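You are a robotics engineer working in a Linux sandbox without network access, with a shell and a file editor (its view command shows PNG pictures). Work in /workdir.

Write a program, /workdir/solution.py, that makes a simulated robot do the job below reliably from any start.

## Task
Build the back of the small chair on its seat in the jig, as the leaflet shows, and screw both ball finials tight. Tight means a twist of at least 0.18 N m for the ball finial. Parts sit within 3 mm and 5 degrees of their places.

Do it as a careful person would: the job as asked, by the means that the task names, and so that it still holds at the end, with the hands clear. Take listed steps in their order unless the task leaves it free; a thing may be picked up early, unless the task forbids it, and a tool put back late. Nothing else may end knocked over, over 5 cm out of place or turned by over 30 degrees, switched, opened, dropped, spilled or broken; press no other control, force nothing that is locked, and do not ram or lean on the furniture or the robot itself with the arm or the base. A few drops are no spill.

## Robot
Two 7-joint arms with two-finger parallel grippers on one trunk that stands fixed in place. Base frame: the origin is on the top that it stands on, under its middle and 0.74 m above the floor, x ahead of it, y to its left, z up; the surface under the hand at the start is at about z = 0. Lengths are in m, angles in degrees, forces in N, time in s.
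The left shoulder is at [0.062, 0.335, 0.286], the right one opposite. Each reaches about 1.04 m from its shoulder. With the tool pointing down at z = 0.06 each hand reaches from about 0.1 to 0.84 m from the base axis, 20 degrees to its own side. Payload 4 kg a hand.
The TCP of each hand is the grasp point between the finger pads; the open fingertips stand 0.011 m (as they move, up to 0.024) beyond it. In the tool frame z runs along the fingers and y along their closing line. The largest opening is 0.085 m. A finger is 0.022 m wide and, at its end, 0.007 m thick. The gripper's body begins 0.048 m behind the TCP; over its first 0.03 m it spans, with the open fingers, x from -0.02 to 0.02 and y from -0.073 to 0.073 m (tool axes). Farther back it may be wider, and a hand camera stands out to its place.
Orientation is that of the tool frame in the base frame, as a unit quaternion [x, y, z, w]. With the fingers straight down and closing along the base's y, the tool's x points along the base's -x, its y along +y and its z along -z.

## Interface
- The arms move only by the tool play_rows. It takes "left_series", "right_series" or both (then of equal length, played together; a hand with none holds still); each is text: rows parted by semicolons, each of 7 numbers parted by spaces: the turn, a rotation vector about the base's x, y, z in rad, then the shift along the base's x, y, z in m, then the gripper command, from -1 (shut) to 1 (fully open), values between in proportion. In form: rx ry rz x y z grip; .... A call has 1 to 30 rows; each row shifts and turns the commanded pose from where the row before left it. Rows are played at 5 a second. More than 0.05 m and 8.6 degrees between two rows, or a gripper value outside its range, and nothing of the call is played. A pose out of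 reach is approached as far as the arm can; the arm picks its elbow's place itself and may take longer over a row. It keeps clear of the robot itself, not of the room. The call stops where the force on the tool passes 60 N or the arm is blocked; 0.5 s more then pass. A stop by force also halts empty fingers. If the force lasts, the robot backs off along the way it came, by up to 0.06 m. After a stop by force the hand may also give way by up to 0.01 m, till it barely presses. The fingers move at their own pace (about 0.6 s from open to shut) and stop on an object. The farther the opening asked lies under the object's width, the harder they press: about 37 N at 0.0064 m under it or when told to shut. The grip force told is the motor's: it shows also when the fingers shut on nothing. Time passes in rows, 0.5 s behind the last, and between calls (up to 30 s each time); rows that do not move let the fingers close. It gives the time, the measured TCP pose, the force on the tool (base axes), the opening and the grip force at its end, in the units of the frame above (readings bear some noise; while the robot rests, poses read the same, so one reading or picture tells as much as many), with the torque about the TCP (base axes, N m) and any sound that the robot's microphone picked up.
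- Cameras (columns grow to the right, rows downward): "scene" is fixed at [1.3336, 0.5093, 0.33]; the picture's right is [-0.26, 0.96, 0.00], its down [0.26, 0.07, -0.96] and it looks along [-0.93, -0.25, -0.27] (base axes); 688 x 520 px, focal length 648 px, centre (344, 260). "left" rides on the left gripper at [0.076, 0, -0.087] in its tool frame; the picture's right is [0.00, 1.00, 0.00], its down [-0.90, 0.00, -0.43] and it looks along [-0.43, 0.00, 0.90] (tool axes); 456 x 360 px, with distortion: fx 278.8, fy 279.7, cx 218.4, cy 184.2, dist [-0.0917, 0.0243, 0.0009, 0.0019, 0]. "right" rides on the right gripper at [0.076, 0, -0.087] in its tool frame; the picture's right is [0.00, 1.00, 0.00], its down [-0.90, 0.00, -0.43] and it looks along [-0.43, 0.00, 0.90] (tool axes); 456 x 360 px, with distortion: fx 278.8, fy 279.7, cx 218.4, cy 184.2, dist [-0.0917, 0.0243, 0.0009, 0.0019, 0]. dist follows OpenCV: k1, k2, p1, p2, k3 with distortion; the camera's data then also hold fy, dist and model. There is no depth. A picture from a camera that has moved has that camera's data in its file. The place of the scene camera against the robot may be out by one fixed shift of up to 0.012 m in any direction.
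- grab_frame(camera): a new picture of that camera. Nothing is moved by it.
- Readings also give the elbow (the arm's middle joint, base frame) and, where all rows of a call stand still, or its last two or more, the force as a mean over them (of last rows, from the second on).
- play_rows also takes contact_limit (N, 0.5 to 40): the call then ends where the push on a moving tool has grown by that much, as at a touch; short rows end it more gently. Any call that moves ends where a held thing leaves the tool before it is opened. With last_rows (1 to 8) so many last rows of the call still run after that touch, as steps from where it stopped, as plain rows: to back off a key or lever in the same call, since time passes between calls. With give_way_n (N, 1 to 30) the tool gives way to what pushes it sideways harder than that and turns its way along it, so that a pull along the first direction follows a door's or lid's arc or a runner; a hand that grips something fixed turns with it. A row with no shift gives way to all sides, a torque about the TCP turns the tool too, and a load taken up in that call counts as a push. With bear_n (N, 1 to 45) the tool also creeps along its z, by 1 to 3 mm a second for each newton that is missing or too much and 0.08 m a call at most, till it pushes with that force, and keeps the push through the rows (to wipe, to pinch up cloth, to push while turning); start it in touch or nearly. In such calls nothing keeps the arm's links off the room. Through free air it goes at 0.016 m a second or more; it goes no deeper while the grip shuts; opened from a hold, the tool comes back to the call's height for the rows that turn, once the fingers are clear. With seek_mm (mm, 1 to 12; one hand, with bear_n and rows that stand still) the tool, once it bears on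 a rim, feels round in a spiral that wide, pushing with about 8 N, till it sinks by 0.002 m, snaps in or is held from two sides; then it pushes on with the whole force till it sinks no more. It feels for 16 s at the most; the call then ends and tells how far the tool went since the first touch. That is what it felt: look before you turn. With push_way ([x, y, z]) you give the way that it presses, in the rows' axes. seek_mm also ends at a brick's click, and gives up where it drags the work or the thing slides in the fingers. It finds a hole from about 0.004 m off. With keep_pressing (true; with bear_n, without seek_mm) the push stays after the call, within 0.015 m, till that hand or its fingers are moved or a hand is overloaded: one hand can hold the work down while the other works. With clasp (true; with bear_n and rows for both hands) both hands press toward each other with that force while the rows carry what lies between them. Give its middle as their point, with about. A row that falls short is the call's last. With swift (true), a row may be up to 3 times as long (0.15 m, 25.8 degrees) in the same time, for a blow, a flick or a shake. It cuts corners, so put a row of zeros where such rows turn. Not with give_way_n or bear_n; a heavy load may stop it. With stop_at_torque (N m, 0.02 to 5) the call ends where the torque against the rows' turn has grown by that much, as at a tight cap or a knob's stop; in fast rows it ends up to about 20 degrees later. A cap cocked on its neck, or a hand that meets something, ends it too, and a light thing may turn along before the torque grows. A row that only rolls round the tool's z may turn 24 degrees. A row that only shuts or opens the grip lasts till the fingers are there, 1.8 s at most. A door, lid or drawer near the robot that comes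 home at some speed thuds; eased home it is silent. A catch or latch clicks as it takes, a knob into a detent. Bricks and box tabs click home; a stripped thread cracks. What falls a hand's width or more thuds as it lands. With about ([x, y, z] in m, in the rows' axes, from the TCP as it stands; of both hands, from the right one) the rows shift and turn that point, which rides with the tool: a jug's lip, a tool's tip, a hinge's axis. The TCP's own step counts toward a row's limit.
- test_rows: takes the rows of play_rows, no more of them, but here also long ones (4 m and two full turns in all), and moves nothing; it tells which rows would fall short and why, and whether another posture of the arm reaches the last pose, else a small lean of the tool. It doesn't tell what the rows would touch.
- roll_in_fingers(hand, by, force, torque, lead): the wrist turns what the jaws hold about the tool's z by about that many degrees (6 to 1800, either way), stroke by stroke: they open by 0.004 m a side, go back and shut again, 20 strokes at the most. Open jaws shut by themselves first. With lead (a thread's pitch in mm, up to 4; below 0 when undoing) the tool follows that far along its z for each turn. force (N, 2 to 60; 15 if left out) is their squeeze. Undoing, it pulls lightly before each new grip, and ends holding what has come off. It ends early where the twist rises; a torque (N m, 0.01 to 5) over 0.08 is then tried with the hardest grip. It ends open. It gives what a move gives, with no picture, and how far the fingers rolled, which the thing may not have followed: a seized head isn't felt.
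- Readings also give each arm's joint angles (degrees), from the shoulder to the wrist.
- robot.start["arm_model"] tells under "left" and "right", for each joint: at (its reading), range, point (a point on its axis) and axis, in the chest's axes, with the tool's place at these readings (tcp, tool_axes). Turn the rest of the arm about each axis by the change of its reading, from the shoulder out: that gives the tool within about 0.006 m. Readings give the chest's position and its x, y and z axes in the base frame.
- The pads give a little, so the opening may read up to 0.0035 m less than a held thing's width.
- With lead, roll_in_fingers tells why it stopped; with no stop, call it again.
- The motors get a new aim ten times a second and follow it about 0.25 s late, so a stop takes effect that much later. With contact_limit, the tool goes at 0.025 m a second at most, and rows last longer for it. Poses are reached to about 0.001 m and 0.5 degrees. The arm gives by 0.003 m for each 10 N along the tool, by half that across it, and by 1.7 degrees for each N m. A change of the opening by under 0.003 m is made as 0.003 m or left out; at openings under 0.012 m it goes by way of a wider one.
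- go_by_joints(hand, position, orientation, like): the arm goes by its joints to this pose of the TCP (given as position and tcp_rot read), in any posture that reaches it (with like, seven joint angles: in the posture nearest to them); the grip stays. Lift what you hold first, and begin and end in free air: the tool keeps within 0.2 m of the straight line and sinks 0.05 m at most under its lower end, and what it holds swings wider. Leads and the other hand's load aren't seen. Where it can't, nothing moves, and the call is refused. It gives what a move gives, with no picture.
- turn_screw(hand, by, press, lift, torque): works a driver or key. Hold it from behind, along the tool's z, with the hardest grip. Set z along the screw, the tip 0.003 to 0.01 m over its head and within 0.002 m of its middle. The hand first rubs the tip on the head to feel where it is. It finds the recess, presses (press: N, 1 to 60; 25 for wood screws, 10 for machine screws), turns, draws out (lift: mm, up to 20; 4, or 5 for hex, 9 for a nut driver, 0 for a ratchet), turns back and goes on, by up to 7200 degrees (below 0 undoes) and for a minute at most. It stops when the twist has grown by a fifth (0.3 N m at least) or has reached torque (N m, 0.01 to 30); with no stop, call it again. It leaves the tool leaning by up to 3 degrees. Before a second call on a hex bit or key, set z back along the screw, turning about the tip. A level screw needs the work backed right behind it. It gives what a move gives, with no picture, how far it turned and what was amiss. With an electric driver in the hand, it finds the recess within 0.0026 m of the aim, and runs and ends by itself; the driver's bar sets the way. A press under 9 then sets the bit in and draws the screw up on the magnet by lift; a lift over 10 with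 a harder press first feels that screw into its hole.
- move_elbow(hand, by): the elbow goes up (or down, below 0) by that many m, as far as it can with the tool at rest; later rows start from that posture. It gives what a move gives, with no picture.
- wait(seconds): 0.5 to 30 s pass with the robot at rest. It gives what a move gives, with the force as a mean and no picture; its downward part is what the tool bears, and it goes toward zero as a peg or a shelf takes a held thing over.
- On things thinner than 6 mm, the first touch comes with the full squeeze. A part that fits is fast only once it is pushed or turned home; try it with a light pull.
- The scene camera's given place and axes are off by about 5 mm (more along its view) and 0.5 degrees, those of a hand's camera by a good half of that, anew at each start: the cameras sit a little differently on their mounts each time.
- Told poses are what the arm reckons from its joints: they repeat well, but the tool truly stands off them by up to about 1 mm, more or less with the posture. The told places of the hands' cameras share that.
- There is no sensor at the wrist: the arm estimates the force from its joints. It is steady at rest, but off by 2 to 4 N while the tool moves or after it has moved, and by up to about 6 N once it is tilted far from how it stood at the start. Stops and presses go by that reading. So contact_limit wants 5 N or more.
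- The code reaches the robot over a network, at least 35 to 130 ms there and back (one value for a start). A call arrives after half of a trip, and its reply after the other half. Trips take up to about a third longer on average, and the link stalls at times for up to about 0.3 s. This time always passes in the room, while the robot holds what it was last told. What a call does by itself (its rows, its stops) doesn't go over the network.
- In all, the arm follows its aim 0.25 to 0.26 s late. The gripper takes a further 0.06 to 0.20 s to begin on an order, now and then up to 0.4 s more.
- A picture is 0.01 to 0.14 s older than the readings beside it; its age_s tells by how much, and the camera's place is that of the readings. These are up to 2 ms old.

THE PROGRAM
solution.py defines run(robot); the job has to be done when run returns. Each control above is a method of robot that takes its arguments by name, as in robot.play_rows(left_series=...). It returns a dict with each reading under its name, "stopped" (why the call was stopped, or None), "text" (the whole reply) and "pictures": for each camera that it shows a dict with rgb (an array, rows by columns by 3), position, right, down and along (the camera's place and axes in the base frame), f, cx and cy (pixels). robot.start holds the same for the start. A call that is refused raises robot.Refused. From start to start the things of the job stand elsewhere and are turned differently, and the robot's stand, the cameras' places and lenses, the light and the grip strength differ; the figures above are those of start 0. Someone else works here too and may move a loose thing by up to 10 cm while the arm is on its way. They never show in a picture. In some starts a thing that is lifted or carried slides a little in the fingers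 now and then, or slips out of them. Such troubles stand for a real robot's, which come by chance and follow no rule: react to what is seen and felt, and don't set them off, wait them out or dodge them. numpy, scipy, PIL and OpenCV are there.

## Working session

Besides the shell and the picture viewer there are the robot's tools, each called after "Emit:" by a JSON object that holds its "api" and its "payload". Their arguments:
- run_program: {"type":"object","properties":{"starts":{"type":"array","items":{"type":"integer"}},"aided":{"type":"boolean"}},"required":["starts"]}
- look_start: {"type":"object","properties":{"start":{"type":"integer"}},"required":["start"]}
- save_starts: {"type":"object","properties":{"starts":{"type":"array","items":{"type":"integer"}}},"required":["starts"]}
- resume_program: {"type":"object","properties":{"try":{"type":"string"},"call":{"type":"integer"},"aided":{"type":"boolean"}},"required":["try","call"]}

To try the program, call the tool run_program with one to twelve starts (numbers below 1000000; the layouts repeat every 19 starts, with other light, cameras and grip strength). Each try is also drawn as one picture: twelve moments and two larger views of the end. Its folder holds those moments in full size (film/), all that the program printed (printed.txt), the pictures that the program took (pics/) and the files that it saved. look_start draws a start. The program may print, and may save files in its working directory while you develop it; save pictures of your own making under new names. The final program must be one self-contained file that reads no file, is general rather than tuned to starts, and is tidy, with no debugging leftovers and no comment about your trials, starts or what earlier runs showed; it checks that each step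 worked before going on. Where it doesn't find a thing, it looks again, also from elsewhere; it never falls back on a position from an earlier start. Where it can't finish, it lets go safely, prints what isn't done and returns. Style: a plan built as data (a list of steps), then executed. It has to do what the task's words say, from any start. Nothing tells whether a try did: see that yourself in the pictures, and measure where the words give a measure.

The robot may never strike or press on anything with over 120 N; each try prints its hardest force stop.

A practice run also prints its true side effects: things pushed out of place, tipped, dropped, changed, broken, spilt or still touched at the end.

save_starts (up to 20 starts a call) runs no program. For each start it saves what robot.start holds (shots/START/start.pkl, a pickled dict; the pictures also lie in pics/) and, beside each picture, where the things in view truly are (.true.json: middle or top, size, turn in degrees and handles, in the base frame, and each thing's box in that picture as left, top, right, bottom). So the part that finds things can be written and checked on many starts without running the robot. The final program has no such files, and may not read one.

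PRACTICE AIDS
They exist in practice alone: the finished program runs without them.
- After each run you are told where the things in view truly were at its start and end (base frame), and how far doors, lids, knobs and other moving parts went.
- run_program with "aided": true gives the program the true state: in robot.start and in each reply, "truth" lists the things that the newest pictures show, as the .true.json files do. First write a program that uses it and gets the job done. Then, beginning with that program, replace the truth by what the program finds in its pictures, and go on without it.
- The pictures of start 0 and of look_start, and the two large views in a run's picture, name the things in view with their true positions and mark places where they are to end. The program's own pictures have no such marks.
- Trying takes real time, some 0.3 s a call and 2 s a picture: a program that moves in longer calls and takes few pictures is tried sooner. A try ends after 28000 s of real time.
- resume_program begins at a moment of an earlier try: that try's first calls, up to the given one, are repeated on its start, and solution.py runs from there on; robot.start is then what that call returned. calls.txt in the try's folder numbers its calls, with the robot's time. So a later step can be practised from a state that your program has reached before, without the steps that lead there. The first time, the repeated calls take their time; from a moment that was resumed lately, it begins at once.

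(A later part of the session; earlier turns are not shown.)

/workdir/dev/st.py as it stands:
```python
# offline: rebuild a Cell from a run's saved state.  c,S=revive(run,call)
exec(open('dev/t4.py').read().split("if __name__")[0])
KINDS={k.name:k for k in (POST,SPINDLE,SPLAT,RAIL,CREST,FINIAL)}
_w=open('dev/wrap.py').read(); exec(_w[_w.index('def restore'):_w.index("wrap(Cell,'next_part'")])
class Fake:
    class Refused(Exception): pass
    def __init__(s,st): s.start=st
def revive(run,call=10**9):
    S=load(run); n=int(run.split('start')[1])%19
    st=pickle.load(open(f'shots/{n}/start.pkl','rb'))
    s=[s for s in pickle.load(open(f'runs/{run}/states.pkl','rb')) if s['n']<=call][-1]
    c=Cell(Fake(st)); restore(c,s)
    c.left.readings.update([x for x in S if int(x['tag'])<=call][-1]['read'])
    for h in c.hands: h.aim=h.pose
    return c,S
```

```bash
cd /workdir; cat src/60_grasp.py; sed -n 1,300p src/70_cell.py
```

```text
# --------------------------------------------------------------------------------- grasps

HOVER = 0.045  # how far over its grasp a hand stops for a last look

# Where on the pads a part is taken (in mm aside of their middle and behind their tips), and the cost of that.
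PAD_SPOTS = [(0, 12, 0), (0, 7, 0.4), (-4, 8, 0.5), (4, 8, 0.5), (0, 4, 1), (-7, 4, 1.5), (7, 4, 1.5),
             (0, 2.5, 1.5), (-9.3, 1.9, 2.5), (9.3, 1.9, 2.5)]

Grasp = namedtuple("Grasp", "pose width cost")  # the tool's pose in the part's frame
Hold = namedtuple("Hold", "cost grasp pose opening lead")  # a grasp as it is used on a part at this pose


@lru_cache(maxsize=None)
def grasps(kind):
    found = []
    for grip, side, tilt in itertools.product(kind.grips, (1, -1), range(0, 360, 15)):
        along = carry(turn(grip.across, tilt), X if grip.across[2] else Z)
        pose = frame(np.cross(side * grip.across, along), along, np.multiply(grip.point, MM))
        found += [Grasp(pose @ place(-x, 0, bite - fingertip(grip.width)), round(grip.width), grip.cost + cost)
                  for x, bite, cost in PAD_SPOTS]
    return found


@lru_cache(maxsize=None)
def closes(kind, index):
    """Whether the pads alone touch the part in this grasp."""
    grasp = grasps(kind)[index]
    return Room([(kind.solid, shift())]).clear(gripper(grasp.width + 3), grasp.pose, 0)


class Stand:
    """The ways in which a hand, coming straight down, can hold a part at this pose.

    lead tells how far the part has to be lifted from there to be out of its hole, or off its posts.
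    Poses of the tool near the shunned ones cost more.
    """

    def __init__(self, hand, kind, pose, things, shunned):
        room = Room(things)
        lead = next((rise for rise in range(250) if room.clear(kind.solid, raised(pose, rise * MM), -0.3 * MM)), 0)
        self.kind, self.lead = kind, lead * MM * (lead > 2)
        self.room = Room([*things, (kind.solid, pose)])
        self.poses = pose @ np.array(kind.alike)
        self.tools = self.poses[:, None] @ np.array([grasp.pose for grasp in grasps(kind)])
        tilt = np.degrees(np.arccos(np.clip(-self.tools[..., 2, 2], -1, 1)))
        lean = np.degrees(np.arcsin(np.clip(np.abs(self.tools[..., 2, 1]), 0, 1)))
        fair = (tilt < 62) & (lean < 25)
        ease = np.minimum(*(hand.ease(raised(self.tools[fair], height)) for height in (0, self.lead + HOVER)))
        self.costs = np.full(tilt.shape, np.inf)
        self.costs[fair] = np.where(ease > 0, np.clip(1 - ease / 25, 0, 1), np.inf)
        self.costs += (tilt / 30) ** 2 + (lean / 8) ** 2 + [grasp.cost / 2 for grasp in grasps(kind)]
        if kind is POST and self.lead:  # only its square block keeps it from rolling out of line with its hole
            self.costs[:, [grasp.width < 20 for grasp in grasps(kind)]] = np.inf
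        for tool in shunned:
            self.costs += 5 * ((np.linalg.norm(self.tools[..., :3, 3] - tool[:3, 3], axis=-1) < 0.02)
                               & ((self.tools[..., :3, :3] * tool[:3, :3]).sum((-1, -2)) > 2.8))
        self.holds = {}

    def free(self, tool, width, opening, margin):
        shut = tool @ place(0, 0, fingertip(width) - fingertip(opening))
        return all(self.room.clear(gripper(opening), pose, margin) for pose in
                   [shut] + [raised(tool, height) for height in (0.012, 0.025, 0.05, 0.08, 0.12, 0.16, 0.2)])

    def use(self, which, index):
        """The hold that a grasp gives on the part in one of its like turns, or None."""
        if (which, index) not in self.holds:
            grasp, tool, hold = grasps(self.kind)[index], self.tools[which, index], None
            wide, narrow = min(grasp.width + 22, OPEN), grasp.width + 9
            if closes(self.kind, index) and self.free(tool, grasp.width, narrow, 1.4 * MM):
                roomy = self.free(tool, grasp.width, wide, 1.4 * MM)
                ample = roomy and self.room.clear(gripper(wide), raised(tool, 6 * MM), 6 * MM)
                hold = Hold(self.costs[which, index] + 2 - roomy - ample, grasp, self.poses[which],
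                            wide if roomy else narrow, self.lead)
            self.holds[which, index] = hold
        return self.holds[which, index]

    def hold(self, index, before=None):
        """The best use of a grasp here, or None. Turning the part from its pose before costs a little."""
        turning = np.zeros(len(self.poses))
        if before is not None:
            turning = (3 - (self.poses[:, :3, :3] * before[:3, :3]).sum((1, 2))) / 3
        bounds, best = self.costs[:, index] + turning, None
        for which in np.argsort(bounds):
            if bounds[which] >= (best.cost if best else np.inf):
                break
            hold = self.use(which, index)
            if hold and (not best or hold.cost + turning[which] < best.cost):
                best = hold._replace(cost=hold.cost + turning[which])
        return best

    def ranked(self):
        """The holds that can be had here, the likeliest first."""
        bounds = self.costs.min(0)
        return filter(None, map(self.hold, np.argsort(bounds)[:np.isfinite(bounds).sum()]))

    def varied(self):
        """The likeliest hold for each place along a rail and each turn of the tool."""
        holds = {}
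        for hold in itertools.islice(self.ranked(), 250):
            holds.setdefault((round(hold.grasp.pose[0, 3] / 0.035), *hold.grasp.pose[:3, 1:3].round().flat), hold)
        return [*holds.values()]


Route = namedtuple("Route", "cost take give")
NO_ROUTE = Route(np.inf, None, None)


def route(start, goal, limit=np.inf):
    """The best grasp that serves at both stands, if it costs less than limit."""
    bounds, best = start.costs.min(0) + goal.costs.min(0), NO_ROUTE
    for index in np.argsort(bounds):
        if bounds[index] >= min(best.cost, limit):
            break
        take = start.hold(index)
        give = take and goal.hold(index, take.pose)
        if give and take.cost + give.cost < min(best.cost, limit):
            best = Route(take.cost + give.cost, take, give)
    return best


def lowest(solid, pose):
    """The middle of the lowest face, edge or corner of a solid."""
    corners = carry(pose, solid.corners)
    return corners[corners[:, 2] < corners[:, 2].min() + 0.5 * MM].mean(0)


def laid_flat(kind, pose):
    """The turn in which a part lies on the long side that is lowest now."""
    sides = [sign * axis for axis in np.eye(3) for sign in (1, -1) if not axis @ kind.axis]
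    up = max(sides, key=lambda side: pose[2, :3] @ side)
    return inverse(frame(kind.axis, up, (0, 0, 0)))


def meetings(giver, taker, first, second, spots):
    """Poses of a part at which both hands hold it in these grasps from above, the easiest first."""
    slant = inverse(frame(X + Y, -(first.pose[:3, 2] + second.pose[:3, 2]), (0, 0, 0)))
    poses = np.array([shift(*spot) @ yaw @ slant for spot in spots for yaw in half_turns(24)])
    ease = np.min([hand.ease(poses @ grasp.pose @ shift(z=-back)) for back in (0, 0.07)
                   for hand, grasp in ((giver, first), (taker, second))], axis=0)
    return poses[np.argsort(-ease)[:np.count_nonzero(ease > 5)]]


# ------------------------------------------------------------------------------- the work

# Where a part may be laid down for a new grasp, in mm in the jig's frame.
ON_SEAT = (0, -40, SEAT_TOP)
LAY_BYS = [(290, 0, 0), (290, 100, 0), (380, 0, 0), (0, 260, 0), ON_SEAT]

# Where a part is tried when it misses its hole: in mm across and along the closing line, the likeliest first.
# The second round tries the gaps of the first.
PECKS = [sorted(itertools.product(across, along), key=lambda at: math.hypot(at[0], 1.4 * at[1]))
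         for across, along in (((0, 2.5, -2.5, 5, -5), (0, 2.5, -2.5)), ((1.25, -1.25, 3.75, -3.75),) * 2)]
ON_RIM = (0, 5.5)  # where it surely misses
SHALLOW = 0.03  # the holes are no deeper than this; the posts are taller
FINE = 1.5 * MM  # rows this short end a touch before a part slips in the fingers


class Part:
    """A part, at rest or in a hand. local is its pose in the tool frame while it is held."""

    def __init__(self, kind, pose, sure=False):
        self.kind, self.hand, self.local, self.built = kind, None, None, False
        self.misses = 0  # how often in a row it was looked for in vain
        self.leave(pose, sure)

    @property
    def pose(self):
        return self.hand.pose @ self.local if self.hand else self.rest

    def join(self, hand, local):
        self.hand, self.local, hand.load = hand, local, self

    def leave(self, pose, sure=False):
        """It rests here now; if that isn't sure, it is looked at before it is touched."""
        if self.kind.round and abs(pose[2, 2]) < 0.95:
            pose = frame(np.cross(Z, pose[:3, 2]), pose[:3, 2], pose[:3, 3])
        if self.hand:
            self.hand.load = None
        self.hand, self.rest, self.sure, self.lost_at = None, pose, sure, None

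    def lose(self):
        spot = carry(self.pose, self.kind.solid.middle)
        self.leave(self.rest)
        self.lost_at = spot

    def off(self, goal):
        """How far it is from a goal: sideways, upward (at its worse end) and in angle."""
        goal = min(goal @ np.array(self.kind.alike), key=lambda pose: apart(pose, self.pose)[1])
        miss = carry(self.pose, self.kind.ends) - carry(goal, self.kind.ends)
        angle = math.degrees(math.acos(min(self.pose[2, 2], 1))) if self.kind.round else apart(goal, self.pose)[1]
        return np.linalg.norm(miss.mean(0)[:2]), miss[np.argmax(np.abs(miss[:, 2])), 2], angle

    def sits(self, goal, thread=0.0):
        """Whether it is in its place, or has no more than its thread to go."""
        sideways, upward, angle = self.off(goal)
        return (sideways < (4.5 if thread else 3) * MM and angle < (12 if thread else 5)
                and -4.5 * MM < upward < 2.5 * MM + thread)


class Cell:
    """The robot and what it knows of its table."""

    def __init__(self, robot):
        self.robot, readings = robot, dict(robot.start)
        self.hands = self.left, self.right = [Hand(robot, readings, side) for side in ("left", "right")]
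        self.body = [(TABLE, shift()), (MAST, shift()), *((COLUMN, shift(*hand.shoulder[:2])) for hand in self.hands)]
        self.fixtures, self.parts, self.shunned, self.unknown = [], [], [], [(UNKNOWN, shift())]
        self.table = self.jig = self.rack = self.lookout = self.taken = None
        self.wayside = shift(*self.right.shoulder[:2] + (0.34, -0.12), 0.4) @ turn(Z, -20) @ turn(X, 180)

    def things(self, *without):
        return [*self.body, *self.fixtures, *((part.kind.solid, part.pose) for part in self.parts
                                              if part not in without and part.lost_at is None)]

    def room(self, hand):
        other = self.right if hand is self.left else self.left
        return Room([*self.things(hand.load), *self.unknown, (other.solid, other.pose)])

    def stand(self, hand, part, pose, *extra):
        return Stand(hand, part.kind, pose, [*self.things(part), (ROUND_MAST, shift()), *extra], self.shunned)

    def travel(self, hand, *goals):
        """Bring a hand to the first goal that it can reach. If need be, the right arm makes way."""
        def arrives(doglegs):
            room = self.room(hand)
            return any(hand.go(goal, room, doglegs) for goal in goals)

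        if abs(hand.read("joint angles")[2]) > 45 and not hand.load:
            hand.unwind(self.room(hand))
        if arrives(False):
            return
        if hand is self.left and not self.right.load and apart(self.right.pose, self.wayside)[0] > 0.01:
            self.travel(self.right, self.wayside)
            if arrives(False):
                return
        if arrives(True):
            return
        hand.unwind(self.room(hand))
        if not (arrives(False) or arrives(True)):
            raise Setback(f"the {hand.side} hand finds no free way")

    # ------------------------------------------------------------------------ looking

    def look(self, hand):
        picture = hand.call("grab_frame", camera=hand.side)["pictures"][hand.side]
        return View(picture, hand.mount, hand.pose, [(each.solid, each.pose) for each in self.hands])

    def look_round(self, hand, points, distance, count, sought=None):
        views, whim = [], 0.4 * bool(sought and sought.misses)
        for _ in range(count):
            self.travel(hand, *hand.viewpoints(points, distance, self.room(hand), self.things(sought), views, whim)[:8])
            views.append(self.look(hand))
        return views

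    def scan(self):
        """Pictures of all that the left arm reaches: from an outer arc, then straight down from an inner."""
        self.travel(self.right, self.wayside)
        foot = self.left.shoulder * (1, 1, 0)
        eyes = [frame(heading(bearing - 90), 0.18 * heading(bearing) - Z, foot + 0.76 * heading(bearing) + 0.46 * Z)
                for bearing in (-12, 6, 24)]
        eyes += [frame(heading(bearing), -Z, foot + 0.48 * heading(bearing) + 0.54 * Z)
                 for bearing in range(38, -89, -21)]
        views = []
        for eye in eyes:
            self.travel(self.left, eye @ inverse(CAMERA))
            views.append(self.look(self.left))
        return views

    def survey(self):
        """Find the jig, the rack, the leaflet and the parts, and learn how the cameras sit."""
        self.fixtures, self.parts, self.unknown = [], [], [(UNKNOWN, shift())]
        views = self.scan()
        self.table = find_table(views)
        jig = find_footprint(views, JIG, 0.02, lambda view: view.wood, self.table)
        jig = best_fit(views, JIG, jig @ np.array(half_turns(4)), (10, 10, 0, 0, 0, 3), []).pose
        views += self.look_round(self.left, carry(jig, JIG.corners) + 0.03 * Z, 0.42, 4)
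        jig = calibrate(views, jig, (5, 5, 0, 0, 0, 1))
        if jig.quality < 0.55:
            raise Setback("the jig with the seat is not to be seen")
        self.jig = jig.pose
        self.fixtures.append((JIG, self.jig))
        self.find_rack(views)
        leaflet = find_footprint(views, LEAFLET, 0.0, lambda view: view.white, self.table, depth=0.04)
        self.fixtures.append((LEAFLET, fit(views, LEAFLET, leaflet, (10, 10, 0, 0, 0, 2), self.things()).pose))
        points = lattice(self.table.middle, max(self.table.high - self.table.middle), (0.008, 0.016), 4 * MM)
        for kind in (RAIL, CREST, FINIAL, FINIAL):
            found = self.search(views, kind, find_lumps(views, kind, points, self.table, self.things()))
            self.parts.append(Part(kind, found[0].pose if found else self.jig))
            if not found:
                self.parts[-1].lose()
        self.unknown = []
        self.post_lookout()

    def find_rack(self, views):
        def stocked(rack):
            return sum(merit(fit(views, kind.solid, rack @ pose, (1, 1, 0, 0, 0, 0), reaches=(3,)))
                       for kind, pose in RACK_HOLES)

        rack = find_footprint(views, RACK, 0.024, lambda view: view.white, self.table)
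        found = max((fit(views, RACK, rack @ quarter, (10, 10, 0, 0, 0, 3)) for quarter in half_turns(4)),
                    key=lambda each: stocked(each.pose))
        self.parts = [Part(kind, found.pose @ pose, sure=True) for kind, pose in RACK_HOLES]
        found = fit(views, RACK, found.pose, (2, 2, 0, 0, 0, 1), self.things())
        if found.quality < 0.55:
            raise Setback("the rack is not to be seen")
        self.rack = found.pose
        self.fixtures.append((RACK, self.rack))
        for part, (_, pose) in zip(self.parts, RACK_HOLES):
            part.rest = self.rack @ pose

    def post_lookout(self):
        """Find the right hand a place from which it sees the chair's back, and learn how its camera sits."""
        room, back = Room(self.things()), carry(self.jig, (0, 0.095, 0.17))
        for aside in sorted(range(-60, 61, 10), key=abs):
            sight = unit(self.jig[:3, :3] @ heading(90 + aside) - 0.36 * Z)
            self.lookout = frame(np.cross(Z, sight), sight, back - 0.4 * sight) @ turn(X, -8) @ inverse(CAMERA)
            if self.right.ease(self.lookout) > 18 and self.right.passes(room, [self.lookout], 0.03):
                break
        else:
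            raise Setback("the right hand has no place to watch from")
        self.stand_back()
        views = self.look_round(self.right, carry(self.jig, JIG.corners) + 0.03 * Z, 0.36, 2)
        self.travel(self.right, self.lookout)
        views.append(self.look(self.right))
        if calibrate(views, self.jig, [0] * 6).quality < 0.5:
            raise Setback("the right camera does not see the jig")

    def search(self, views, kind, clouds, guesses=()):
        """Fits of a part of this kind to clouds of points and to guessed poses, the best first."""
        found = [best_fit(views, kind.solid, poses, [10] * 6, self.things())
                 for poses in [[guess] for guess in guesses] + [poses_in(kind, cloud) for cloud in clouds]]
        return sorted((each for each in found if each.quality > 0.53 and merit(each) > 12
                       and plausible(kind, each, self.things())), key=merit, reverse=True)

    def confirm(self, part, goal):
        """Look closely at where a part is thought to be. Tells whether it is there."""
        kind, solid = part.kind, part.kind.solid
        points = carry(part.pose, solid.skin[::len(solid.skin) // 40])
        views = self.look_round(self.left, points, 0.17 + 0.4 * kind.length, 3, part)
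        found = best_fit(views, solid, likenesses(kind, part.pose), [6] * 3 + [10] * 3, self.things(part))
        enough = 0.45 if Part(kind, found.pose).sits(goal) else max(0.6 - 0.03 * part.misses, 0.48)
        if not (found.quality > enough and found.count > 0.6 * kind.length / solid.spacing
                and plausible(kind, found, self.things(part))):
            part.misses += 1
            part.lose()
            return False
        part.leave(found.pose, sure=True)
        part.misses = 0
        flat = bedded(kind, part.pose)
        if np.abs(carry(flat, solid.corners) - carry(part.pose, solid.corners)).max() < 4 * MM:
            lying = fit(views, solid, flat, (2, 2, 0, 0, 0, 3), self.things(part), shift(*carry(flat, solid.middle)))
            if lying.quality > found.quality - 0.15:
                part.leave(lying.pose, sure=True)
        return True

    def sightings(self, part, spot):
        """Views and the clouds in them that may be a lost part: round a spot, about the chair, all over the table."""
        kind, views = part.kind, []
        circle = np.array([heading(bearing) for bearing in range(0, 360, 30)])
        back = carry(self.jig, np.array(box(np.linspace(-120, 120, 4), (60, 130), (50, 120))) * MM)
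        for targets, distance in ((spot * (1, 1, 0) + 0.03 * Z + 0.13 * circle, 0.4), (back, 0.33)):
            views += self.look_round(self.left, targets, distance, 4, part)
            points = lattice(targets.mean(0), 0.3, np.arange(0.004, 0.29 if kind.dark else 0.16, 0.004), 4 * MM)
            rods = [] if kind.dark else find_rods(views, kind, targets.mean(0), self.jig, self.things())
            yield views, find_lumps(views, kind, points, self.table, self.things()) + rods
        views = self.scan()
        points = lattice(self.table.middle, max(self.table.high - self.table.middle),
                         np.arange(0.005, 0.06, 0.005), 5 * MM)
        yield views, find_lumps(views, kind, points, self.table, self.things())

    def locate(self, part, goal):
        """Find a part, where it was or elsewhere."""
        self.travel(self.right, self.wayside)
        if part.lost_at is None and self.confirm(part, goal):
            return
        spot, guesses = part.lost_at, [part.rest, goal]
        for views, clouds in self.sightings(part, spot):
            tried = []
            for found in self.search(views, part.kind, clouds, guesses):
                if len(tried) < 2 and all(Part(part.kind, found.pose).off(pose)[0] > 0.02 for pose in tried):
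                    tried.append(found.pose)
                    part.leave(found.pose)
                    with suppress(Setback):
                        if self.confirm(part, goal):
                            return
                    part.lost_at = spot
        part.misses += 1
        raise Setback(f"the {part.kind.name} is nowhere to be seen")

    def watch(self, part):
        """See with both cameras whether a part has slid or swung in the fingers, by more than they may err."""
        tool, kind = part.hand.pose, part.kind
        down = unit(tool[:3, :3] @ (-tool[2, :3] * (1, 0, 1)))
        guesses = [shift(*down * slide * MM) @ part.pose for slide in range(-5, 50, 5)]
        views = {hand: self.look(hand) for hand in self.hands}
        found = best_fit([*views.values()], kind.solid, guesses, (4, 0, 4, 0, 3, 0),
                         self.things(part), tool @ place(0, 0, 12), (6, 4, 3, 2, 2))
        moves = carry(found.pose, kind.ends) - carry(part.pose, kind.ends)
        slide = down * (moves.mean(0) @ down)
        if found.quality > 0.5 and np.linalg.norm(moves - slide, axis=1).max() > 4 * MM:
            part.local = inverse(tool) @ found.pose
        elif found.quality > 0.5 and np.linalg.norm(slide) > 3 * MM:
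            part.local = inverse(tool) @ shift(*slide) @ part.pose

    def inspect(self, part, goal, thread=0.0):
        """See where a part is that was left at its goal: at a glance, and closely if there is any doubt."""
        self.travel(self.right, self.lookout)
        guesses = [raised(goal, height * MM) for height in (0, 5, 10)]
        found = best_fit([self.look(self.right), self.look(self.left)], part.kind.solid, guesses,
                         (0.5, 0.5, 4, 0.5, 0.5, 0.5), self.things(part), reaches=(4, 3, 2, 2))
        if found.quality > 0.48:
            part.leave(found.pose, sure=True)
        if not (part.sure and part.sits(goal, thread)):
            self.locate(part, goal)

    # ----------------------------------------------------------------------- handling

    def withdraw(self, hand):
        """Go straight up till the fingers are free to open, and open them."""
        room = self.room(hand)
        for height in np.arange(0.04, 0.3, 0.02):
            high = hand.lifted(hand.aim, hand.aim[2, 3] + height)
            if room.clear(gripper(OPEN), high, 15 * MM):
                break
        hand.move(high, 0.015)
        hand.jaws(OPEN)

    def shut_on(self, hand, part, hold):
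        """Close the fingers on a part. They centre and align it, but for what lies in the pads' plane."""
        miss = inverse(hand.pose) @ hold.pose @ hold.grasp.pose
        hand.jaws(max(hold.grasp.width - 10, 0))  # no farther: the fingertips come forward as they close
        if not -6.5 < hand.width - hold.grasp.width < 4:
            hand.jaws(hold.opening)
            if not part.hand:
                part.lose()
            raise Setback(f"the fingers did not close on the {part.kind.name} as they should")
        hand.opening = 0
        return shift(miss[0, 3], 0, miss[2, 3]) @ turn(Y * miss[0, 2]) @ inverse(hold.grasp.pose)

    def reach_for(self, hand, part, hold):
        """Bring the open fingers round a part, after a last look that it is still there."""
        hand.jaws(hold.opening)
```

```bash
cd /workdir; sed -n 301,640p src/70_cell.py; cat src/80_plan.py
```

```text
        self.travel(hand, raised(hold.pose @ hold.grasp.pose, HOVER))
        part.sure = False
        found = fit([self.look(hand)], part.kind.solid, hold.pose, (1, 1, 0.3, 0.3, 0.3, 0.3), self.things(part))
        if found.count > 15 and (found.quality < 0.4 or apart(found.pose, hold.pose)[0] > 3.5 * MM):
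            raise Setback(f"the {part.kind.name} is no longer where it was")
        tool = hold.pose @ hold.grasp.pose
        hand.settle(raised(tool, HOVER), 12 * MM * Z)
        hand.feel(raised(hand.aim, tool[2, 3] - hand.pose[2, 3]), 8)
        if hand.pose[2, 3] - tool[2, 3] > 3 * MM:
            raise Setback(f"the fingers met something over the {part.kind.name}")

    def pick(self, hand, part, hold):
        self.reach_for(hand, part, hold)
        part.join(hand, self.shut_on(hand, part, hold))
        self.taken = hold
        hand.move(raised(hand.aim, hold.lead + 0.02), 0.008)

    def lower(self, hand, part, hold, aside):
        """Bring a held part down, so far aside of its goal, till it bears. Tells how high it then stands."""
        def height():
            return part.pose[2, 3] - hold.pose[2, 3]

        tool = hold.pose @ inverse(part.local)
        tool[:3, 3] += (aside[0] * np.cross(tool[:3, 1], Z) + aside[1] * tool[:3, 1]) * MM
        over = hand.lifted(tool, tool[2, 3] + hold.lead + min(height() + 4 * MM, HOVER))
        hand.move(raised(hand.aim, over[2, 3] - hand.aim[2, 3]), 0.008)
        hand.move(over)
        hand.settle(over, part.local[:3, 3])
        hand.feel(raised(hand.aim, -height() - 0.012), *((9, 0.003) if hold.lead > SHALLOW else (6, FINE)))
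        if aside is not ON_RIM and 0 < hold.lead < SHALLOW and height() > 1.5 * MM:
            if part.kind is POST:  # held so near its foot, it doesn't swing when it drags
                hand.seek()
            elif height() < hold.lead - 1.2 * MM:
                hand.feel(raised(hand.aim, -height() - 2 * MM), 10, FINE)
        return height()

    def insert(self, hand, part, hold, pecks):
        """Peck round till a part goes in. Each touch on the rim of a shallow hole tells anew how it is held."""
        if not 0 < hold.lead < SHALLOW:
            return any(self.lower(hand, part, hold, aside) < 5 * MM or not hold.lead for aside in pecks)
        for aside in [ON_RIM, *(pecks[:1] if part.kind is POST else pecks), pecks[0]]:
            height = self.lower(hand, part, hold, aside)
            if aside is not ON_RIM and height < 0.45 * hold.lead:
                return True
            part.local = inverse(hand.pose) @ raised(part.pose, hold.lead - height)
        return False

    def carry_low(self, hand, part, hold):
        """Carry a part low to beside its goal, so that a slip is no long fall.

        What can roll goes behind the jig, away from the table's edge, if there is room.
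        """
        def stop(along, back):
            beside = shift(*self.jig[:3, :3] @ (along, back, 0)) @ hold.pose @ inverse(part.local)
            poses = [raised(beside, foot - there[2]) for foot in np.arange(0.05, min(there[2] + 0.02, 0.14), 0.01)]
            return next((pose for pose in poses if hand.ease(pose) > 0 and hand.passes(
                room, raised([pose] * 6, np.arange(6) * 0.04), 14 * MM, SAG)), None)

        here, there = carry(inverse(self.jig), [part.pose[:3, 3], hold.pose[:3, 3]])
        room, corner = self.room(hand), math.copysign(0.21 + part.kind.size[0] / 4, here[0]) - there[0]
        lanes = [[stop(0, -0.12)]]
        if abs(here[0]) > 0.19 or here[1] > there[1]:
            lanes = [[stop(corner, back), stop(0, back)] for back in [0.09] * part.kind.round + [-0.12]]
        for pose in min(lanes, key=lambda lane: lane[-1] is None):
            if pose is not None:
                hand.go(pose, room)

    def put(self, hand, part, hold, watched=False):
        """Set a held part down, or push it home, and let it go."""
        for pecks in PECKS:
            tool = hold.pose @ inverse(part.local)
            self.travel(hand, hand.lifted(tool, tool[2, 3] + hold.lead + HOVER))
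            if watched:
                self.travel(self.right, self.lookout)
                self.watch(part)
            if self.insert(hand, part, hold, pecks):
                break
        else:
            raise Setback(f"the {part.kind.name} does not go in")
        part.leave(hold.pose)
        hand.jaws(hold.opening)
        self.withdraw(hand)

    def free_holes(self, part):
        """The poses that the rack has free for a part."""
        room = Room([thing for thing in self.things(part) if thing[0] is not RACK])
        return [self.rack @ pose for kind, pose in RACK_HOLES
                if kind is part.kind and room.clear(kind.solid, self.rack @ pose, 2 * MM)]

    def lay_bys(self, part, lying, spot):
        """The poses in which a part, turned like this, lies clear at a spot on the table or the seat."""
        solid, room = part.kind.solid, Room(self.things(part))
        lying = lying @ shift(*-solid.middle)
        lying = raised(lying, -carry(lying, solid.corners)[:, 2].min())
        poses = [self.jig @ place(*spot) @ yaw @ lying for yaw in half_turns(12)]
        return [pose for pose in poses if room.clear(solid, raised(pose, 0.011), 0.01) and (
            np.abs(carry(inverse(self.jig) @ pose, solid.corners)[:, 1]).max() < 0.13 if spot is ON_SEAT
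            else self.table.within(carry(pose, solid.corners), -0.04).all())]

    def detour(self, hand, part, end):
        """This hand's way to a stand from which the left can take a part on: a hole in the rack, or a lay-by."""
        start, lying = self.stand(hand, part, part.pose), laid_flat(part.kind, part.pose)
        holes = [self.stand(self.left, part, pose) for pose in self.free_holes(part)]
        way, least = NO_ROUTE, np.inf
        for poses in itertools.chain([self.free_holes(part)], (self.lay_bys(part, lying, spot) for spot in LAY_BYS)):
            for pose in poses:
                first = route(start, self.stand(hand, part, pose), least)
                if first.take:
                    stop = self.stand(self.left, part, pose)
                    onward = min(route(stop, stand, least - first.cost).cost + extra for stand, extra in
                                 [(end, 0)] + [(hole, 10) for hole in holes if not stop.lead])
                    if first.cost + onward < least:
                        way, least = first, first.cost + onward
            if least < 14:
                break
        return way

    def shoves(self, part):
        """The ways and lengths by which a part may be pushed, those that leave it most in the open first."""
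        solid, things = part.kind.solid, self.things(part)
        room, options = Room(things), []
        foot = carry(part.pose, solid.middle) * (1, 1, 0) + lowest(solid, part.pose) * Z
        bearings = [*azimuth(part.pose[:3, :3] @ part.kind.axis) + np.array([0, 180]),
                    *azimuth(self.jig[:3, 0]) + np.arange(0, 360, 30)]
        for way in map(heading, bearings):
            for run in np.arange(0.01, 0.22, 0.01):
                moved = shift(*way * run + 3 * MM * Z) @ part.pose
                if not (room.clear(solid, moved, 0) and self.table.within(foot[None] + way * run + 0.05 * Z, -0.06)):
                    break
                if round(run / 0.01) % 3 == 0:
                    free = np.mean([room.clear(solid, shift(*reach * heading(bearing) + rise * Z) @ moved, 0)
                                    for bearing in range(0, 360, 45) for reach, rise in ((0.025, 0), (0.05, 0.04))])
                    borne = inside(things, foot[None] + way * run, 3 * MM)[0]
                    options.append((free + 0.3 * borne - 0.7 * run + 0.1 * RANDOM.random(), way, run))
        return [option[1:] for option in sorted(options, key=lambda option: -option[0])]

    def strokes(self, part):
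        """Strokes of the shut left fingers that move a part: pushes from behind it, then drags from its top.

        Each is given by whether it is a drag, the poses at its ends, and how far it shifts the part.
        """
        hand, solid, fist = self.left, part.kind.solid, gripper(0)
        room, alone = Room(self.things(part)), Room([(solid, part.pose)])
        foot = carry(part.pose, solid.middle) * (1, 1, 0) + (lowest(solid, part.pose) + 3 * MM) * Z
        for drag, (way, run), lean, aside, yaw in itertools.product(
                (False, True), self.shoves(part), (0, 30, 55), (0, 5 * MM, -5 * MM), half_turns(4)):
            tool = frame(way, -Z, (0, 0, 0)) @ turn(Y, lean) @ yaw
            tool[:3, 3] = foot + aside * (4 * way if drag else np.cross(Z, way)) - lowest(fist, tool)
            if hand.ease(tool) < 0 or alone.clear(fist, tool, 0):
                continue
            track = (shift(*(Z if drag else -way) * back) @ tool for back in itertools.count(0, 0.004))
            touch = next(pose for pose in track if alone.clear(fist, pose, 3 * MM))
            end = shift(*way * run) @ touch
            for start in [touch, *itertools.islice(track, 0 if drag else 20)]:
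                if all(each.clear(fist, raised(start, height), MM)
                       for height in np.arange(0, 0.25, 0.02) for each in (room, alone)):
                    path = between(start, end, 0.01)
                    if hand.ease(np.array([raised(start, HOVER), *path])).min() > 0 and all(
                            room.clear(fist, pose, MM) for pose in path):
                        yield drag, start, end, way * run
                    break

    def nudge(self, part):
        """Move a part that no grasp fits toward the open."""
        hand, stroke = self.left, next(self.strokes(part), None)
        if not stroke:
            part.lose()
            raise Setback(f"there is no way to grasp the {part.kind.name}")
        drag, start, end, moved = stroke
        part.sure = False
        hand.jaws(0)
        self.travel(hand, raised(start, HOVER))
        hand.settle(raised(start, HOVER), fingertip(0) * MM * Z)
        if hand.feel(raised(hand.aim, -HOVER - 0.012 * drag), 8) == drag:
            hand.feel(shift(*(end - start)[:3, 3]) @ hand.aim, 15)
            part.leave(shift(*moved) @ part.pose)
            if not drag:
                hand.feel(shift(*(start - hand.aim)[:3, 3] * (1, 1, 0)) @ hand.aim, 12)
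        self.withdraw(hand)

    def roll_over(self, part):
        """Turn a fallen rail by a quarter toward upright: the right hand takes it over and sets it down."""
        kind, (giver, taker) = part.kind, self.hands
        lying = turn(X, 90) if part.pose[2, 2] < -0.7 else shift()
        takes = self.stand(giver, part, part.pose).varied()
        gives = [hold for pose in self.lay_bys(part, lying, ON_SEAT) for hold in self.stand(taker, part, pose).varied()]
        room, spots = Room(self.things(part)), [carry(self.jig, (0, -0.1, z)) for z in (0.17, 0.25)]
        for take, give in sorted(itertools.product(takes, gives), key=lambda pair: pair[0].cost + pair[1].cost):
            first, second = take.grasp, give.grasp
            if abs(first.pose[:3, 2] @ second.pose[:3, 2]) > 0.3 or not all(
                    Room([(gripper(first.width + 30), first.pose @ shift(z=-away))]).clear(
                        gripper(OPEN), second.pose @ shift(z=-back), 8 * MM)
                    for away, back in ((0, 0), (0, 0.03), (0, 0.06), (0.03, 0), (0.06, 0))):
                continue
            for pose in meetings(giver, taker, first, second, spots):
                if room.clear(kind.solid, pose, 0.04) and all(
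                        room.clear(gripper(OPEN), pose @ grasp.pose, 0.02) for grasp in (first, second)):
                    self.hand_over(part, take, pose, give)
                    return True
        return False

    def hand_over(self, part, take, meeting, give):
        giver, taker = self.hands
        self.pick(giver, part, take)
        self.travel(giver, meeting @ take.grasp.pose)
        self.travel(taker, meeting @ give.grasp.pose @ shift(z=-0.07))
        self.watch(part)
        taker.move(part.pose @ give.grasp.pose @ shift(z=-0.045))
        if taker.feel(part.pose @ give.grasp.pose, 8):
            raise Setback(f"the right hand met the {part.kind.name} too early")
        local = self.shut_on(taker, part, give._replace(pose=part.pose, opening=OPEN))
        giver.load = None
        part.join(taker, local)
        self.taken = give
        giver.jaws(min(take.grasp.width + 30, OPEN))
        giver.move(giver.aim @ shift(z=-0.07), 0.015)
        giver.jaws(OPEN)
        self.stand_back()
        self.put(taker, part, give)

    def stand_back(self):
        self.travel(self.left, self.left.home(45))

    @contextmanager
    def trying(self, hold):
        """If what follows fails, other than by a slip, this pose of the tool is shunned from then on."""
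        try:
            yield
        except Setback as setback:
            if not isinstance(setback, Slip):
                self.shunned.append(hold.pose @ hold.grasp.pose)
            raise

    def shift_part(self, hand, part, way, watched=False):
        with self.trying(way.take):
            self.pick(hand, part, way.take)
        with self.trying(way.give):
            if watched:
                self.carry_low(hand, part, way.give)
            self.put(hand, part, way.give, watched)

    def bring(self, part, goal):
        """Take a part to its goal, or, where no grasp serves at both ends, a step nearer."""
        start = self.stand(self.left, part, part.pose, (self.right.solid, self.right.pose))
        end = self.stand(self.left, part, goal, (self.right.solid, self.lookout))
        way = route(start, end)
        if way.take:
            self.shift_part(self.left, part, way, watched=True)
            return True
        self.travel(self.right, self.wayside)
        if part.kind.axis[0] and part.pose[2, 2] < 0.7 and self.roll_over(part):
            return False
        for hand in self.hands:
            way = self.detour(hand, part, end)
            if way.take:
                if hand is self.right:
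                    self.stand_back()
                self.shift_part(hand, part, way)
                return False
        self.nudge(part)
        return False

    def set_in(self, part, goal, thread=0.0):
        """Get a part to sit at its goal, or by its thread's length over it."""
        for _ in range(6):
            if not part.sure:
                self.locate(part, goal)
            if part.sits(goal, thread):
                return
            if self.bring(part, raised(goal, thread)):
                self.inspect(part, goal, thread)
        raise Setback(f"the {part.kind.name} does not come to sit in its place")

    # -------------------------------------------------------------------------- steps

    def next_part(self, kind, goal):
        """The loose part of this kind that is to be found again, or else the nearest."""
        return min((part for part in self.parts if part.kind is kind and not part.built),
                   key=lambda part: (part.lost_at is None, apart(part.pose, goal)[0]))

    def build(self, kind, spot):
        goal = self.jig @ place(*spot)
        part = self.next_part(kind, goal)
        self.set_in(part, goal)
        part.leave(goal, sure=True)
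        part.built = True

    def screw_on(self, kind, spot, thread):
        goal, hand = self.jig @ place(*spot), self.left
        part = self.next_part(kind, goal)
        self.set_in(part, goal, thread * MM)
        hold = next(self.stand(hand, part, raised(goal, np.clip(part.off(goal)[1], 0, thread * MM))).ranked(), None)
        if not hold:
            raise Setback(f"the {kind.name} is out of reach")
        with self.trying(hold):
            self.reach_for(hand, part, hold)
            tight = hand.screw()
            hand.jaws(hold.opening)
            self.withdraw(hand)
            self.inspect(part, goal)
            if not (tight and part.sits(goal)):
                raise Setback(f"the {kind.name} is not tight")
        part.leave(goal, sure=True)
        part.built = True

    def check(self):
        """Look the whole back over once more."""
        self.travel(self.right, self.wayside)
        views = self.look_round(self.left, np.vstack([carry(part.pose, part.kind.ends) for part in self.parts]), 0.38, 3)
        for part in self.parts:
            found = fit(views, part.kind.solid, part.pose, (1, 1, 3, 1, 1, 1), self.things(part))
            if found.quality < 0.42 or not Part(part.kind, found.pose).sits(part.pose):
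                raise Setback(f"a {part.kind.name} is not seen in its place")

    def let_go(self):
        """Empty the hands safely: what they hold goes back to where it came from, or down till it touches."""
        for hand in self.hands:
            part = hand.load
            try:
                if part:
                    self.put(hand, part, self.taken)
            except (Setback, self.robot.Refused):
                if hand.load:
                    part.lose()
                    hand.feel(raised(hand.aim, -0.3), 8)
                    hand.jaws(round(hand.width) + 10)
            if hand.opening < OPEN:
                self.withdraw(hand)


# ------------------------------------------------------------------------------- the plan

Step = namedtuple("Step", "title action arguments")

# A part's spot is that of its foot in the jig's frame; for a finial, its thread's length follows. All in mm.
PLAN = [
    Step("find the jig and the parts", Cell.survey, ()),
    Step("first post", Cell.build, (POST, (125, 95, 19))),
    Step("second post", Cell.build, (POST, (-125, 95, 19))),
    Step("lower rail", Cell.build, (RAIL, (0, 95, 71))),
    Step("first spindle", Cell.build, (SPINDLE, (88, 95, 79))),
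    Step("second spindle", Cell.build, (SPINDLE, (52, 95, 79))),
    Step("third spindle", Cell.build, (SPINDLE, (-52, 95, 79))),
    Step("fourth spindle", Cell.build, (SPINDLE, (-88, 95, 79))),
    Step("splat", Cell.build, (SPLAT, (0, 95, 79))),
    Step("crest rail", Cell.build, (CREST, (0, 95, 212))),
    Step("first finial", Cell.screw_on, (FINIAL, (125, 95, 242), 6)),
    Step("second finial", Cell.screw_on, (FINIAL, (-125, 95, 242), 6)),
    Step("look the back over", Cell.check, ()),
]
ATTEMPTS = 8


def carry_out(cell, step):
    for _ in range(ATTEMPTS):
        try:
            cell.let_go()
            step.action(cell, *step.arguments)
            print(f"done: {step.title}")
            return True
        except (Setback, cell.robot.Refused) as setback:
            print(f"{step.title}: {setback}")
    return False


def run(robot):
    cell = Cell(robot)
    left_over = list(itertools.dropwhile(lambda step: carry_out(cell, step), PLAN))
    if left_over:
        print("not done:", ", ".join(step.title for step in left_over))
    try:
        cell.let_go()
        cell.travel(cell.right, cell.wayside)
    except (Setback, robot.Refused) as setback:
        print(f"clearing the hands: {setback}")
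```

```bash
cd /workdir; cat dev/hook.py dev/wrap.py dev/inj.py; cat dev/sv.py; ls; ls runs* tries* 2>/dev/null | tail -30
```

```text
# ---- dev hooks
import pickle, time
np.set_printoptions(precision=2, suppress=True, linewidth=220)
SHOTS=[]; LOG=[]; say=print
def print(*a): LOG.append(' '.join(str(x) for x in a))
class Spy:
    def __init__(s,robot):
        s.robot=robot; s.start=robot.start; s.Refused=robot.Refused; s.last=dict(robot.start); s.n=0; s.truth=robot.start.get('truth'); s.text=''
    def __getattr__(s,name):
        def f(**k):
            s.n+=1
            out=getattr(s.robot,name)(**k); s.text=out['text']
            if name=='grab_frame':
                s.last.update(out)
                pic=dict(out['pictures'][k['camera']]); pic['png']=cv2.imencode('.png',np.asarray(pic.pop('rgb'),np.uint8))[1]
                SHOTS.append(dict(pic=pic,cam=k['camera'],tag=str(s.n),truth=out.get('truth'),read={a:b for a,b in s.last.items() if a not in('pictures','text','truth','arm_model')}))
            elif name=='test_rows':
                if 'every row' not in out['text']: print('   [%d] test_rows:'%s.n,out['text'][:160].replace('\n',' | '))
            else:
                s.last.update(out)
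                if name not in('play_rows','wait'): print('   [%d] %s'%(s.n,name),out['stopped'],out['text'].split('chest axes')[-1].split('\n',1)[-1][:200].replace('\n',' | ') if name!='go_by_joints' else '')
                elif out['stopped'] and 'contact_limit' not in k: print('   [%d] STOP'%s.n,out['stopped'][:200])
            if out.get('truth'): s.truth=out['truth']
            return out
        return f
def save_shots():
    pickle.dump(SHOTS,open('shots.pkl','wb')); open('log.txt','w').write('\n'.join(LOG)+'\n')
    say(' | '.join(l[:90] for l in LOG if l[:1]!=' ' and not l.startswith(('done','stopped')))[-600:])

# ---- dev wrapper
import traceback
VERBOSE=False
def kind_of(n): return POST if 'post' in n else SPINDLE if 'spindle' in n else SPLAT if 'splat' in n else RAIL if 'lower' in n else CREST if 'crest' in n else FINIAL if 'finial' in n else None
def terr(kind,pose):
    best=None
    for t in SPY.truth or []:
        if kind_of(t['name']) is kind:
            d=carry(pose,kind.solid.middle)-np.array(t['centre'])
            if best is None or np.linalg.norm(d)<best[0]: best=(np.linalg.norm(d),'err%s tilt%s/%.0f'%((d*1000).round(1),t.get('tilt'),np.degrees(np.arccos(np.clip(pose[2,2],-1,1)))))
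    return best[1] if best else ''
def log(*a): print('   [%d %.0fs]'%(SPY.n,SPY.last['t']),*a)
def wrap(cls,name,after=None,before=None):
    f=getattr(cls,name)
    def g(self,*a,**k):
        b=before(self,*a,**k) if before else None
        out=f(self,*a,**k)
        if after: after(self,out,b,*a,**k)
        return out
    setattr(cls,name,g)
LASTFIT=[None]
_best_fit=best_fit
def best_fit(*a,**k):
    LASTFIT[0]=_best_fit(*a,**k); return LASTFIT[0]
def q(): return 'q%.2f n%d'%LASTFIT[0][1:]
def _survey(c,*_):
    log('jig',(c.jig[:3,3]*1000).round(1),'yaw %.2f'%azimuth(c.jig[:3,0]),'rack',(carry(inverse(c.jig),c.rack[:3,3])*1000).round(1),'%.2f'%azimuth(c.rack[:3,0]),'lost',[p.kind.name for p in c.parts if p.lost_at is not None])
    for h in c.hands: log(h.side,(h.mount.error[:3]*1000).round(1),np.degrees(h.mount.error[3:]).round(2),'cast %.2f'%h.mount.cast)
wrap(Cell,'post_lookout',_survey)
wrap(Cell,'confirm',lambda c,o,b,p,g:log('confirm',p.kind.name,o,q(),terr(p.kind,p.pose)))
wrap(Cell,'watch',lambda c,o,b,p,*a:log('watch',q(),'seen',((LASTFIT[0].pose-b)[:3,3]*1000).round(1),'%.1f'%apart(LASTFIT[0].pose,b)[1],'MOVED' if apart(p.pose,b)[0]>1e-4 else '',terr(p.kind,p.pose)),lambda c,p,*a:p.pose)
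wrap(Cell,'inspect',lambda c,o,b,p,goal,*a:log('inspect',q(),'off',(np.array(p.off(goal))*(1000,1000,1)).round(1),terr(p.kind,p.pose)))
wrap(Cell,'pick',lambda c,o,b,h,p,hold:log('picked',p.kind.name,'tilt %.0f cost %.1f open %d width %.1f'%(np.degrees(np.arccos(np.clip(-h.pose[2,2],-1,1))),hold.cost,hold.opening,h.width)))
wrap(Cell,"search",lambda c,o,b,v,k,*g:log('search',k.name,[('%.2f'%f.quality,f.count) for f in o[:3]]))
wrap(Cell,'lower',lambda c,o,b,h,p,hold,a:log('lower',a,'h %.1f of %.0f'%(o*1000,hold.lead*1000),'w %.1f'%h.width))
wrap(Hand,'screw',lambda h,o,b:log('screw',o,'q7 %.0f'%h.read('joint angles')[6],'w %.1f'%h.width))
_follow=Hand.follow
def follow(h,path):
    q0=h.read('joint angles')
    try: _follow(h,path)
    except Setback as e:
        log('follow failed',len(path),'goal',path[-1][:3,3],path[-1][:3,2],'miss',((h.pose-path[-1])[:3,3]*1000).round(1),'%.1f'%apart(h.pose,path[-1])[1],'q',q0.round(),h.read('joint angles').round(),'min ease %.0f'%h.ease(np.array(path),180).min(),SPY.text.split('chest axes')[-1].split('\n',1)[-1][:200].replace('\n',' | '))
        raise
Hand.follow=follow
_shut=Cell.shut_on
def shut_on(c,h,p,hold):
    w=[]; j=h.jaws
    def jaws(o): j(o); w.append(round(h.width,1))
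    h.jaws=jaws
    try: return _shut(c,h,p,hold)
    except Setback: log('shut widths',w,'expected',hold.grasp.width,'miss',((h.pose-hold.pose@hold.grasp.pose)[:3,3]*1000).round(1)); raise
    finally: del h.jaws
Cell.shut_on=shut_on
STATES=[]
KINDS={k.name:k for k in (POST,SPINDLE,SPLAT,RAIL,CREST,FINIAL)}
def snap(c,*a):
    if c.lookout is None: return
    STATES.append(dict(n=SPY.n,jig=c.jig,rack=c.rack,leaflet=c.fixtures[2][1],table=c.table.corners[ConvexHull(c.table.corners).vertices]/MM,lookout=c.lookout,
        mounts=[(h.mount.error.copy(),h.mount.cast) for h in c.hands],shunned=list(c.shunned),parts=[(p.kind.name,p.rest,p.sure,p.lost_at,p.built) for p in c.parts]))
def restore(c,s):
    c.jig,c.rack,c.lookout,c.shunned,c.unknown=s['jig'],s['rack'],s['lookout'],list(s['shunned']),[]
    c.table=Solid([s['table']],spacing=1000); c.fixtures=[(JIG,c.jig),(RACK,c.rack),(LEAFLET,s['leaflet'])]
    for h,(e,cast) in zip(c.hands,s['mounts']): h.mount.error,h.mount.cast=e.copy(),cast
    c.parts=[]
    for n,rest,sure,lost,built in s['parts']:
        p=Part(KINDS[n],rest,sure); p.lost_at,p.built=lost,built; c.parts.append(p)
wrap(Cell,'next_part',None,snap)
_run=run
def run(robot):
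    global SPY
    SPY=Spy(robot)
    try: _run(SPY)
    except Exception: print(traceback.format_exc()[-1500:])
    log('end; cpu %.0f'%time.process_time())
    save_shots(); pickle.dump(STATES,open('states.pkl','wb'))

# ---- fault injection
INJECT={POST:1,RAIL:2,CREST:2,SPINDLE:0,SPLAT:2,FINIAL:1}; ROWS={POST:28,RAIL:65,SPINDLE:42,SPLAT:36,CREST:60,FINIAL:55}; LANE=1; SCREW=False
RNG=None; COUNT=[None]; DROPS={}; POLICY=['']
def J(c,p): return (carry(inverse(c.jig),p)*1000).round().astype(int)
_shift_part=Cell.shift_part; _carry_low=Cell.carry_low
def carry_low(c,h,p,hold):
    if POLICY[0]=='lane': _carry_low(c,h,p,hold)
Cell.carry_low=carry_low
def shift_part(c,h,p,way,watched=False):
    global RNG,CELL
    CELL=c
    if RNG is None: RNG=np.random.default_rng(int(np.sum(SPY.start['pictures']['scene']['rgb'])))
    POLICY[0]='lane' if RNG.random()<LANE else 'high'
    COUNT[0]=int(RNG.integers(3,ROWS[p.kind])) if watched and DROPS.get(p,0)<INJECT.get(p.kind,0) else None
    try: return _shift_part(c,h,p,way,watched)
    finally: COUNT[0]=None
Cell.shift_part=shift_part
_watch=Cell.watch
def watch(c,p):
    COUNT[0]=None; _watch(c,p)
Cell.watch=watch
_play=Hand.play
def play(h,poses,**o):
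    if h.load and COUNT[0] is not None and not o:
        if COUNT[0]<len(poses):
            n=COUNT[0]; COUNT[0]=None; p=h.load; DROPS[p]=DROPS.get(p,0)+1
            k=max(0,n-20)
            if k: _play(h,poses[:k])
            rows=h.series(poses[k:n+2])[h.side+'_series'].split('; '); g=2*min(h.width+6,85)/85-1
            rows=[r if i<n-k else r.rsplit(' ',1)[0]+' %.4f'%g for i,r in enumerate(rows)]
            h.call('play_rows',**{h.side+'_series':'; '.join(rows)}); h.aim=h.pose
            at=J(CELL,p.pose[:3,3]); h.call('wait',seconds=6)
            T=SPY.grab_frame(camera='scene')['truth']; SHOTS.pop()
            T=[t for t in T if kind_of(t['name']) is p.kind and not any(o is not p and np.linalg.norm(carry(o.pose,o.kind.solid.middle)-t['centre'])<0.012 for o in CELL.parts)]
            print('DROP',p.kind.name,POLICY[0],'row',n,'at',at,'->',[(J(CELL,np.array(t['centre'])).tolist(),t['tilt']) for t in T])
            if any(t['centre'][2]<-0.1 and tuple(t['centre']) not in GONE for t in T): p.gone=True; GONE.update(tuple(t['centre']) for t in T if t['centre'][2]<-0.1)
            poses=[h.aim]*4
        else: COUNT[0]-=len(poses)
    return _play(h,poses,**o)
GONE=set()
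Hand.play=play
def _found(c,o,b,p,g):
    if o and b: print('FOUND',p.kind.name,J(c,carry(p.pose,p.kind.solid.middle)),'up',(inverse(c.jig)@p.pose)[:3,2].round(2))
    if o: p.was_lost=False
wrap(Cell,'confirm',_found,lambda c,p,g:getattr(p,'was_lost',False))
wrap(Part,'lose',lambda p,o,b:setattr(p,'was_lost',True))
if not SCREW:
    def screw_on(c,kind,spot,thread):
        goal=c.jig@place(*spot); part=c.next_part(kind,goal); c.set_in(part,goal,thread*MM); part.built=True
    PLAN[:]=[Step(s.title,screw_on,s.arguments) if s.action is Cell.screw_on else s for s in PLAN[:-1]]
def carry_out(cell, step):
    nowhere=0
    for _ in range(ATTEMPTS+2):
        try:
            cell.let_go(); step.action(cell, *step.arguments); print(f"done: {step.title}"); return True
        except (Setback, cell.robot.Refused) as setback:
            print(f"{step.title}: {setback}"); nowhere+='nowhere' in str(setback) or 'no way' in str(setback)
        if nowhere>1 or any(getattr(p,'gone',0) and not p.built for p in cell.parts): break
    if not step.arguments or step.arguments[0] in (POST,RAIL): return False
    p=cell.next_part(step.arguments[0],cell.jig@place(*step.arguments[1]))
    p=next((o for o in cell.parts if o in DROPS and not o.built),p); p.built=True; print('GIVEN UP',step.title); return True
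def save_shots():
    pickle.dump(SHOTS,open('shots.pkl','wb')); open('log.txt','w').write('\n'.join(LOG)+'\n')

wrap(Cell,'nudge',lambda c,o,b,p:log('nudged',p.kind.name,b,'->',J(c,carry(p.pose,p.kind.solid.middle))),lambda c,p:J(c,carry(p.pose,p.kind.solid.middle)))
wrap(Cell,'hand_over',lambda c,o,b,p,*a:log('handed over',p.kind.name),lambda c,p,*a:log('hand over',p.kind.name))
# offline replay of the survey: python3 dev/sv.py RUN...
exec(open('dev/st.py').read())
def replay(run):
    S=[s for s in load(run) if s['cam']=='left'][:14]; n=int(run.split('start')[1])%19
    c=Cell(Fake(pickle.load(open(f'shots/{n}/start.pkl','rb'))))
    c.views=[mkview(s,c.left.mount) for s in S]; c.truth=alltruth(S)
    c.scan=lambda: c.views[:10]; c.look_round=lambda *a: c.views[10:]; c.post_lookout=lambda: None
    return c
def report(run):
    c=replay(run); t0=time.time()
    try: c.survey()
    except Setback as e: print(run,'FAIL',e); return c
    true=seat_true(c.truth); lf=tru(c.truth,'leaflet')[0]; L=c.fixtures[2][1] if len(c.fixtures)>2 else shift()
    out=['%s cast %.2f jig %s %.1f leaf %.0f/%.0f'%(run,c.left.mount.cast,((c.jig-true)[:2,3]*1000).round(1),azimuth(c.jig[:3,0])-45,np.linalg.norm(L[:2,3]-lf['centre'][:2])*1000,(azimuth(L[:3,0])-lf['yaw']+180)%360-180)]
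    for p in c.parts[7:]:
        d=min(np.linalg.norm(carry(p.pose,p.kind.solid.middle)-t['centre']) for t in c.truth if kind_of(t['name']) is p.kind)
        out.append('LOST' if p.lost_at is not None else '%.0f%s'%(d*1000,'' if p.kind is FINIAL or p.pose[2,2]>0.95 else '!'))
    print(*out,'%.0fs'%(time.time()-t0)); return c
if __name__=='__main__':
    for r in sys.argv[1:]: report(r)
__pycache__
bench
bench_x
cbench
dev
pics
runs
shots
solution.py
src
start0
029_start3
029_start5
029_start8
030_start16
030_start5
031_start52
031_start53
031_start54
031_start57
031_start58
031_start60
031_start62
031_start63
031_start65
031_start66
032_start0
033_start0
034_start100
034_start101
034_start102
035_start110
035_start111
035_start112
035_start113
035_start114
035_start115
035_start116
035_start117
035_start118
035_start119
```

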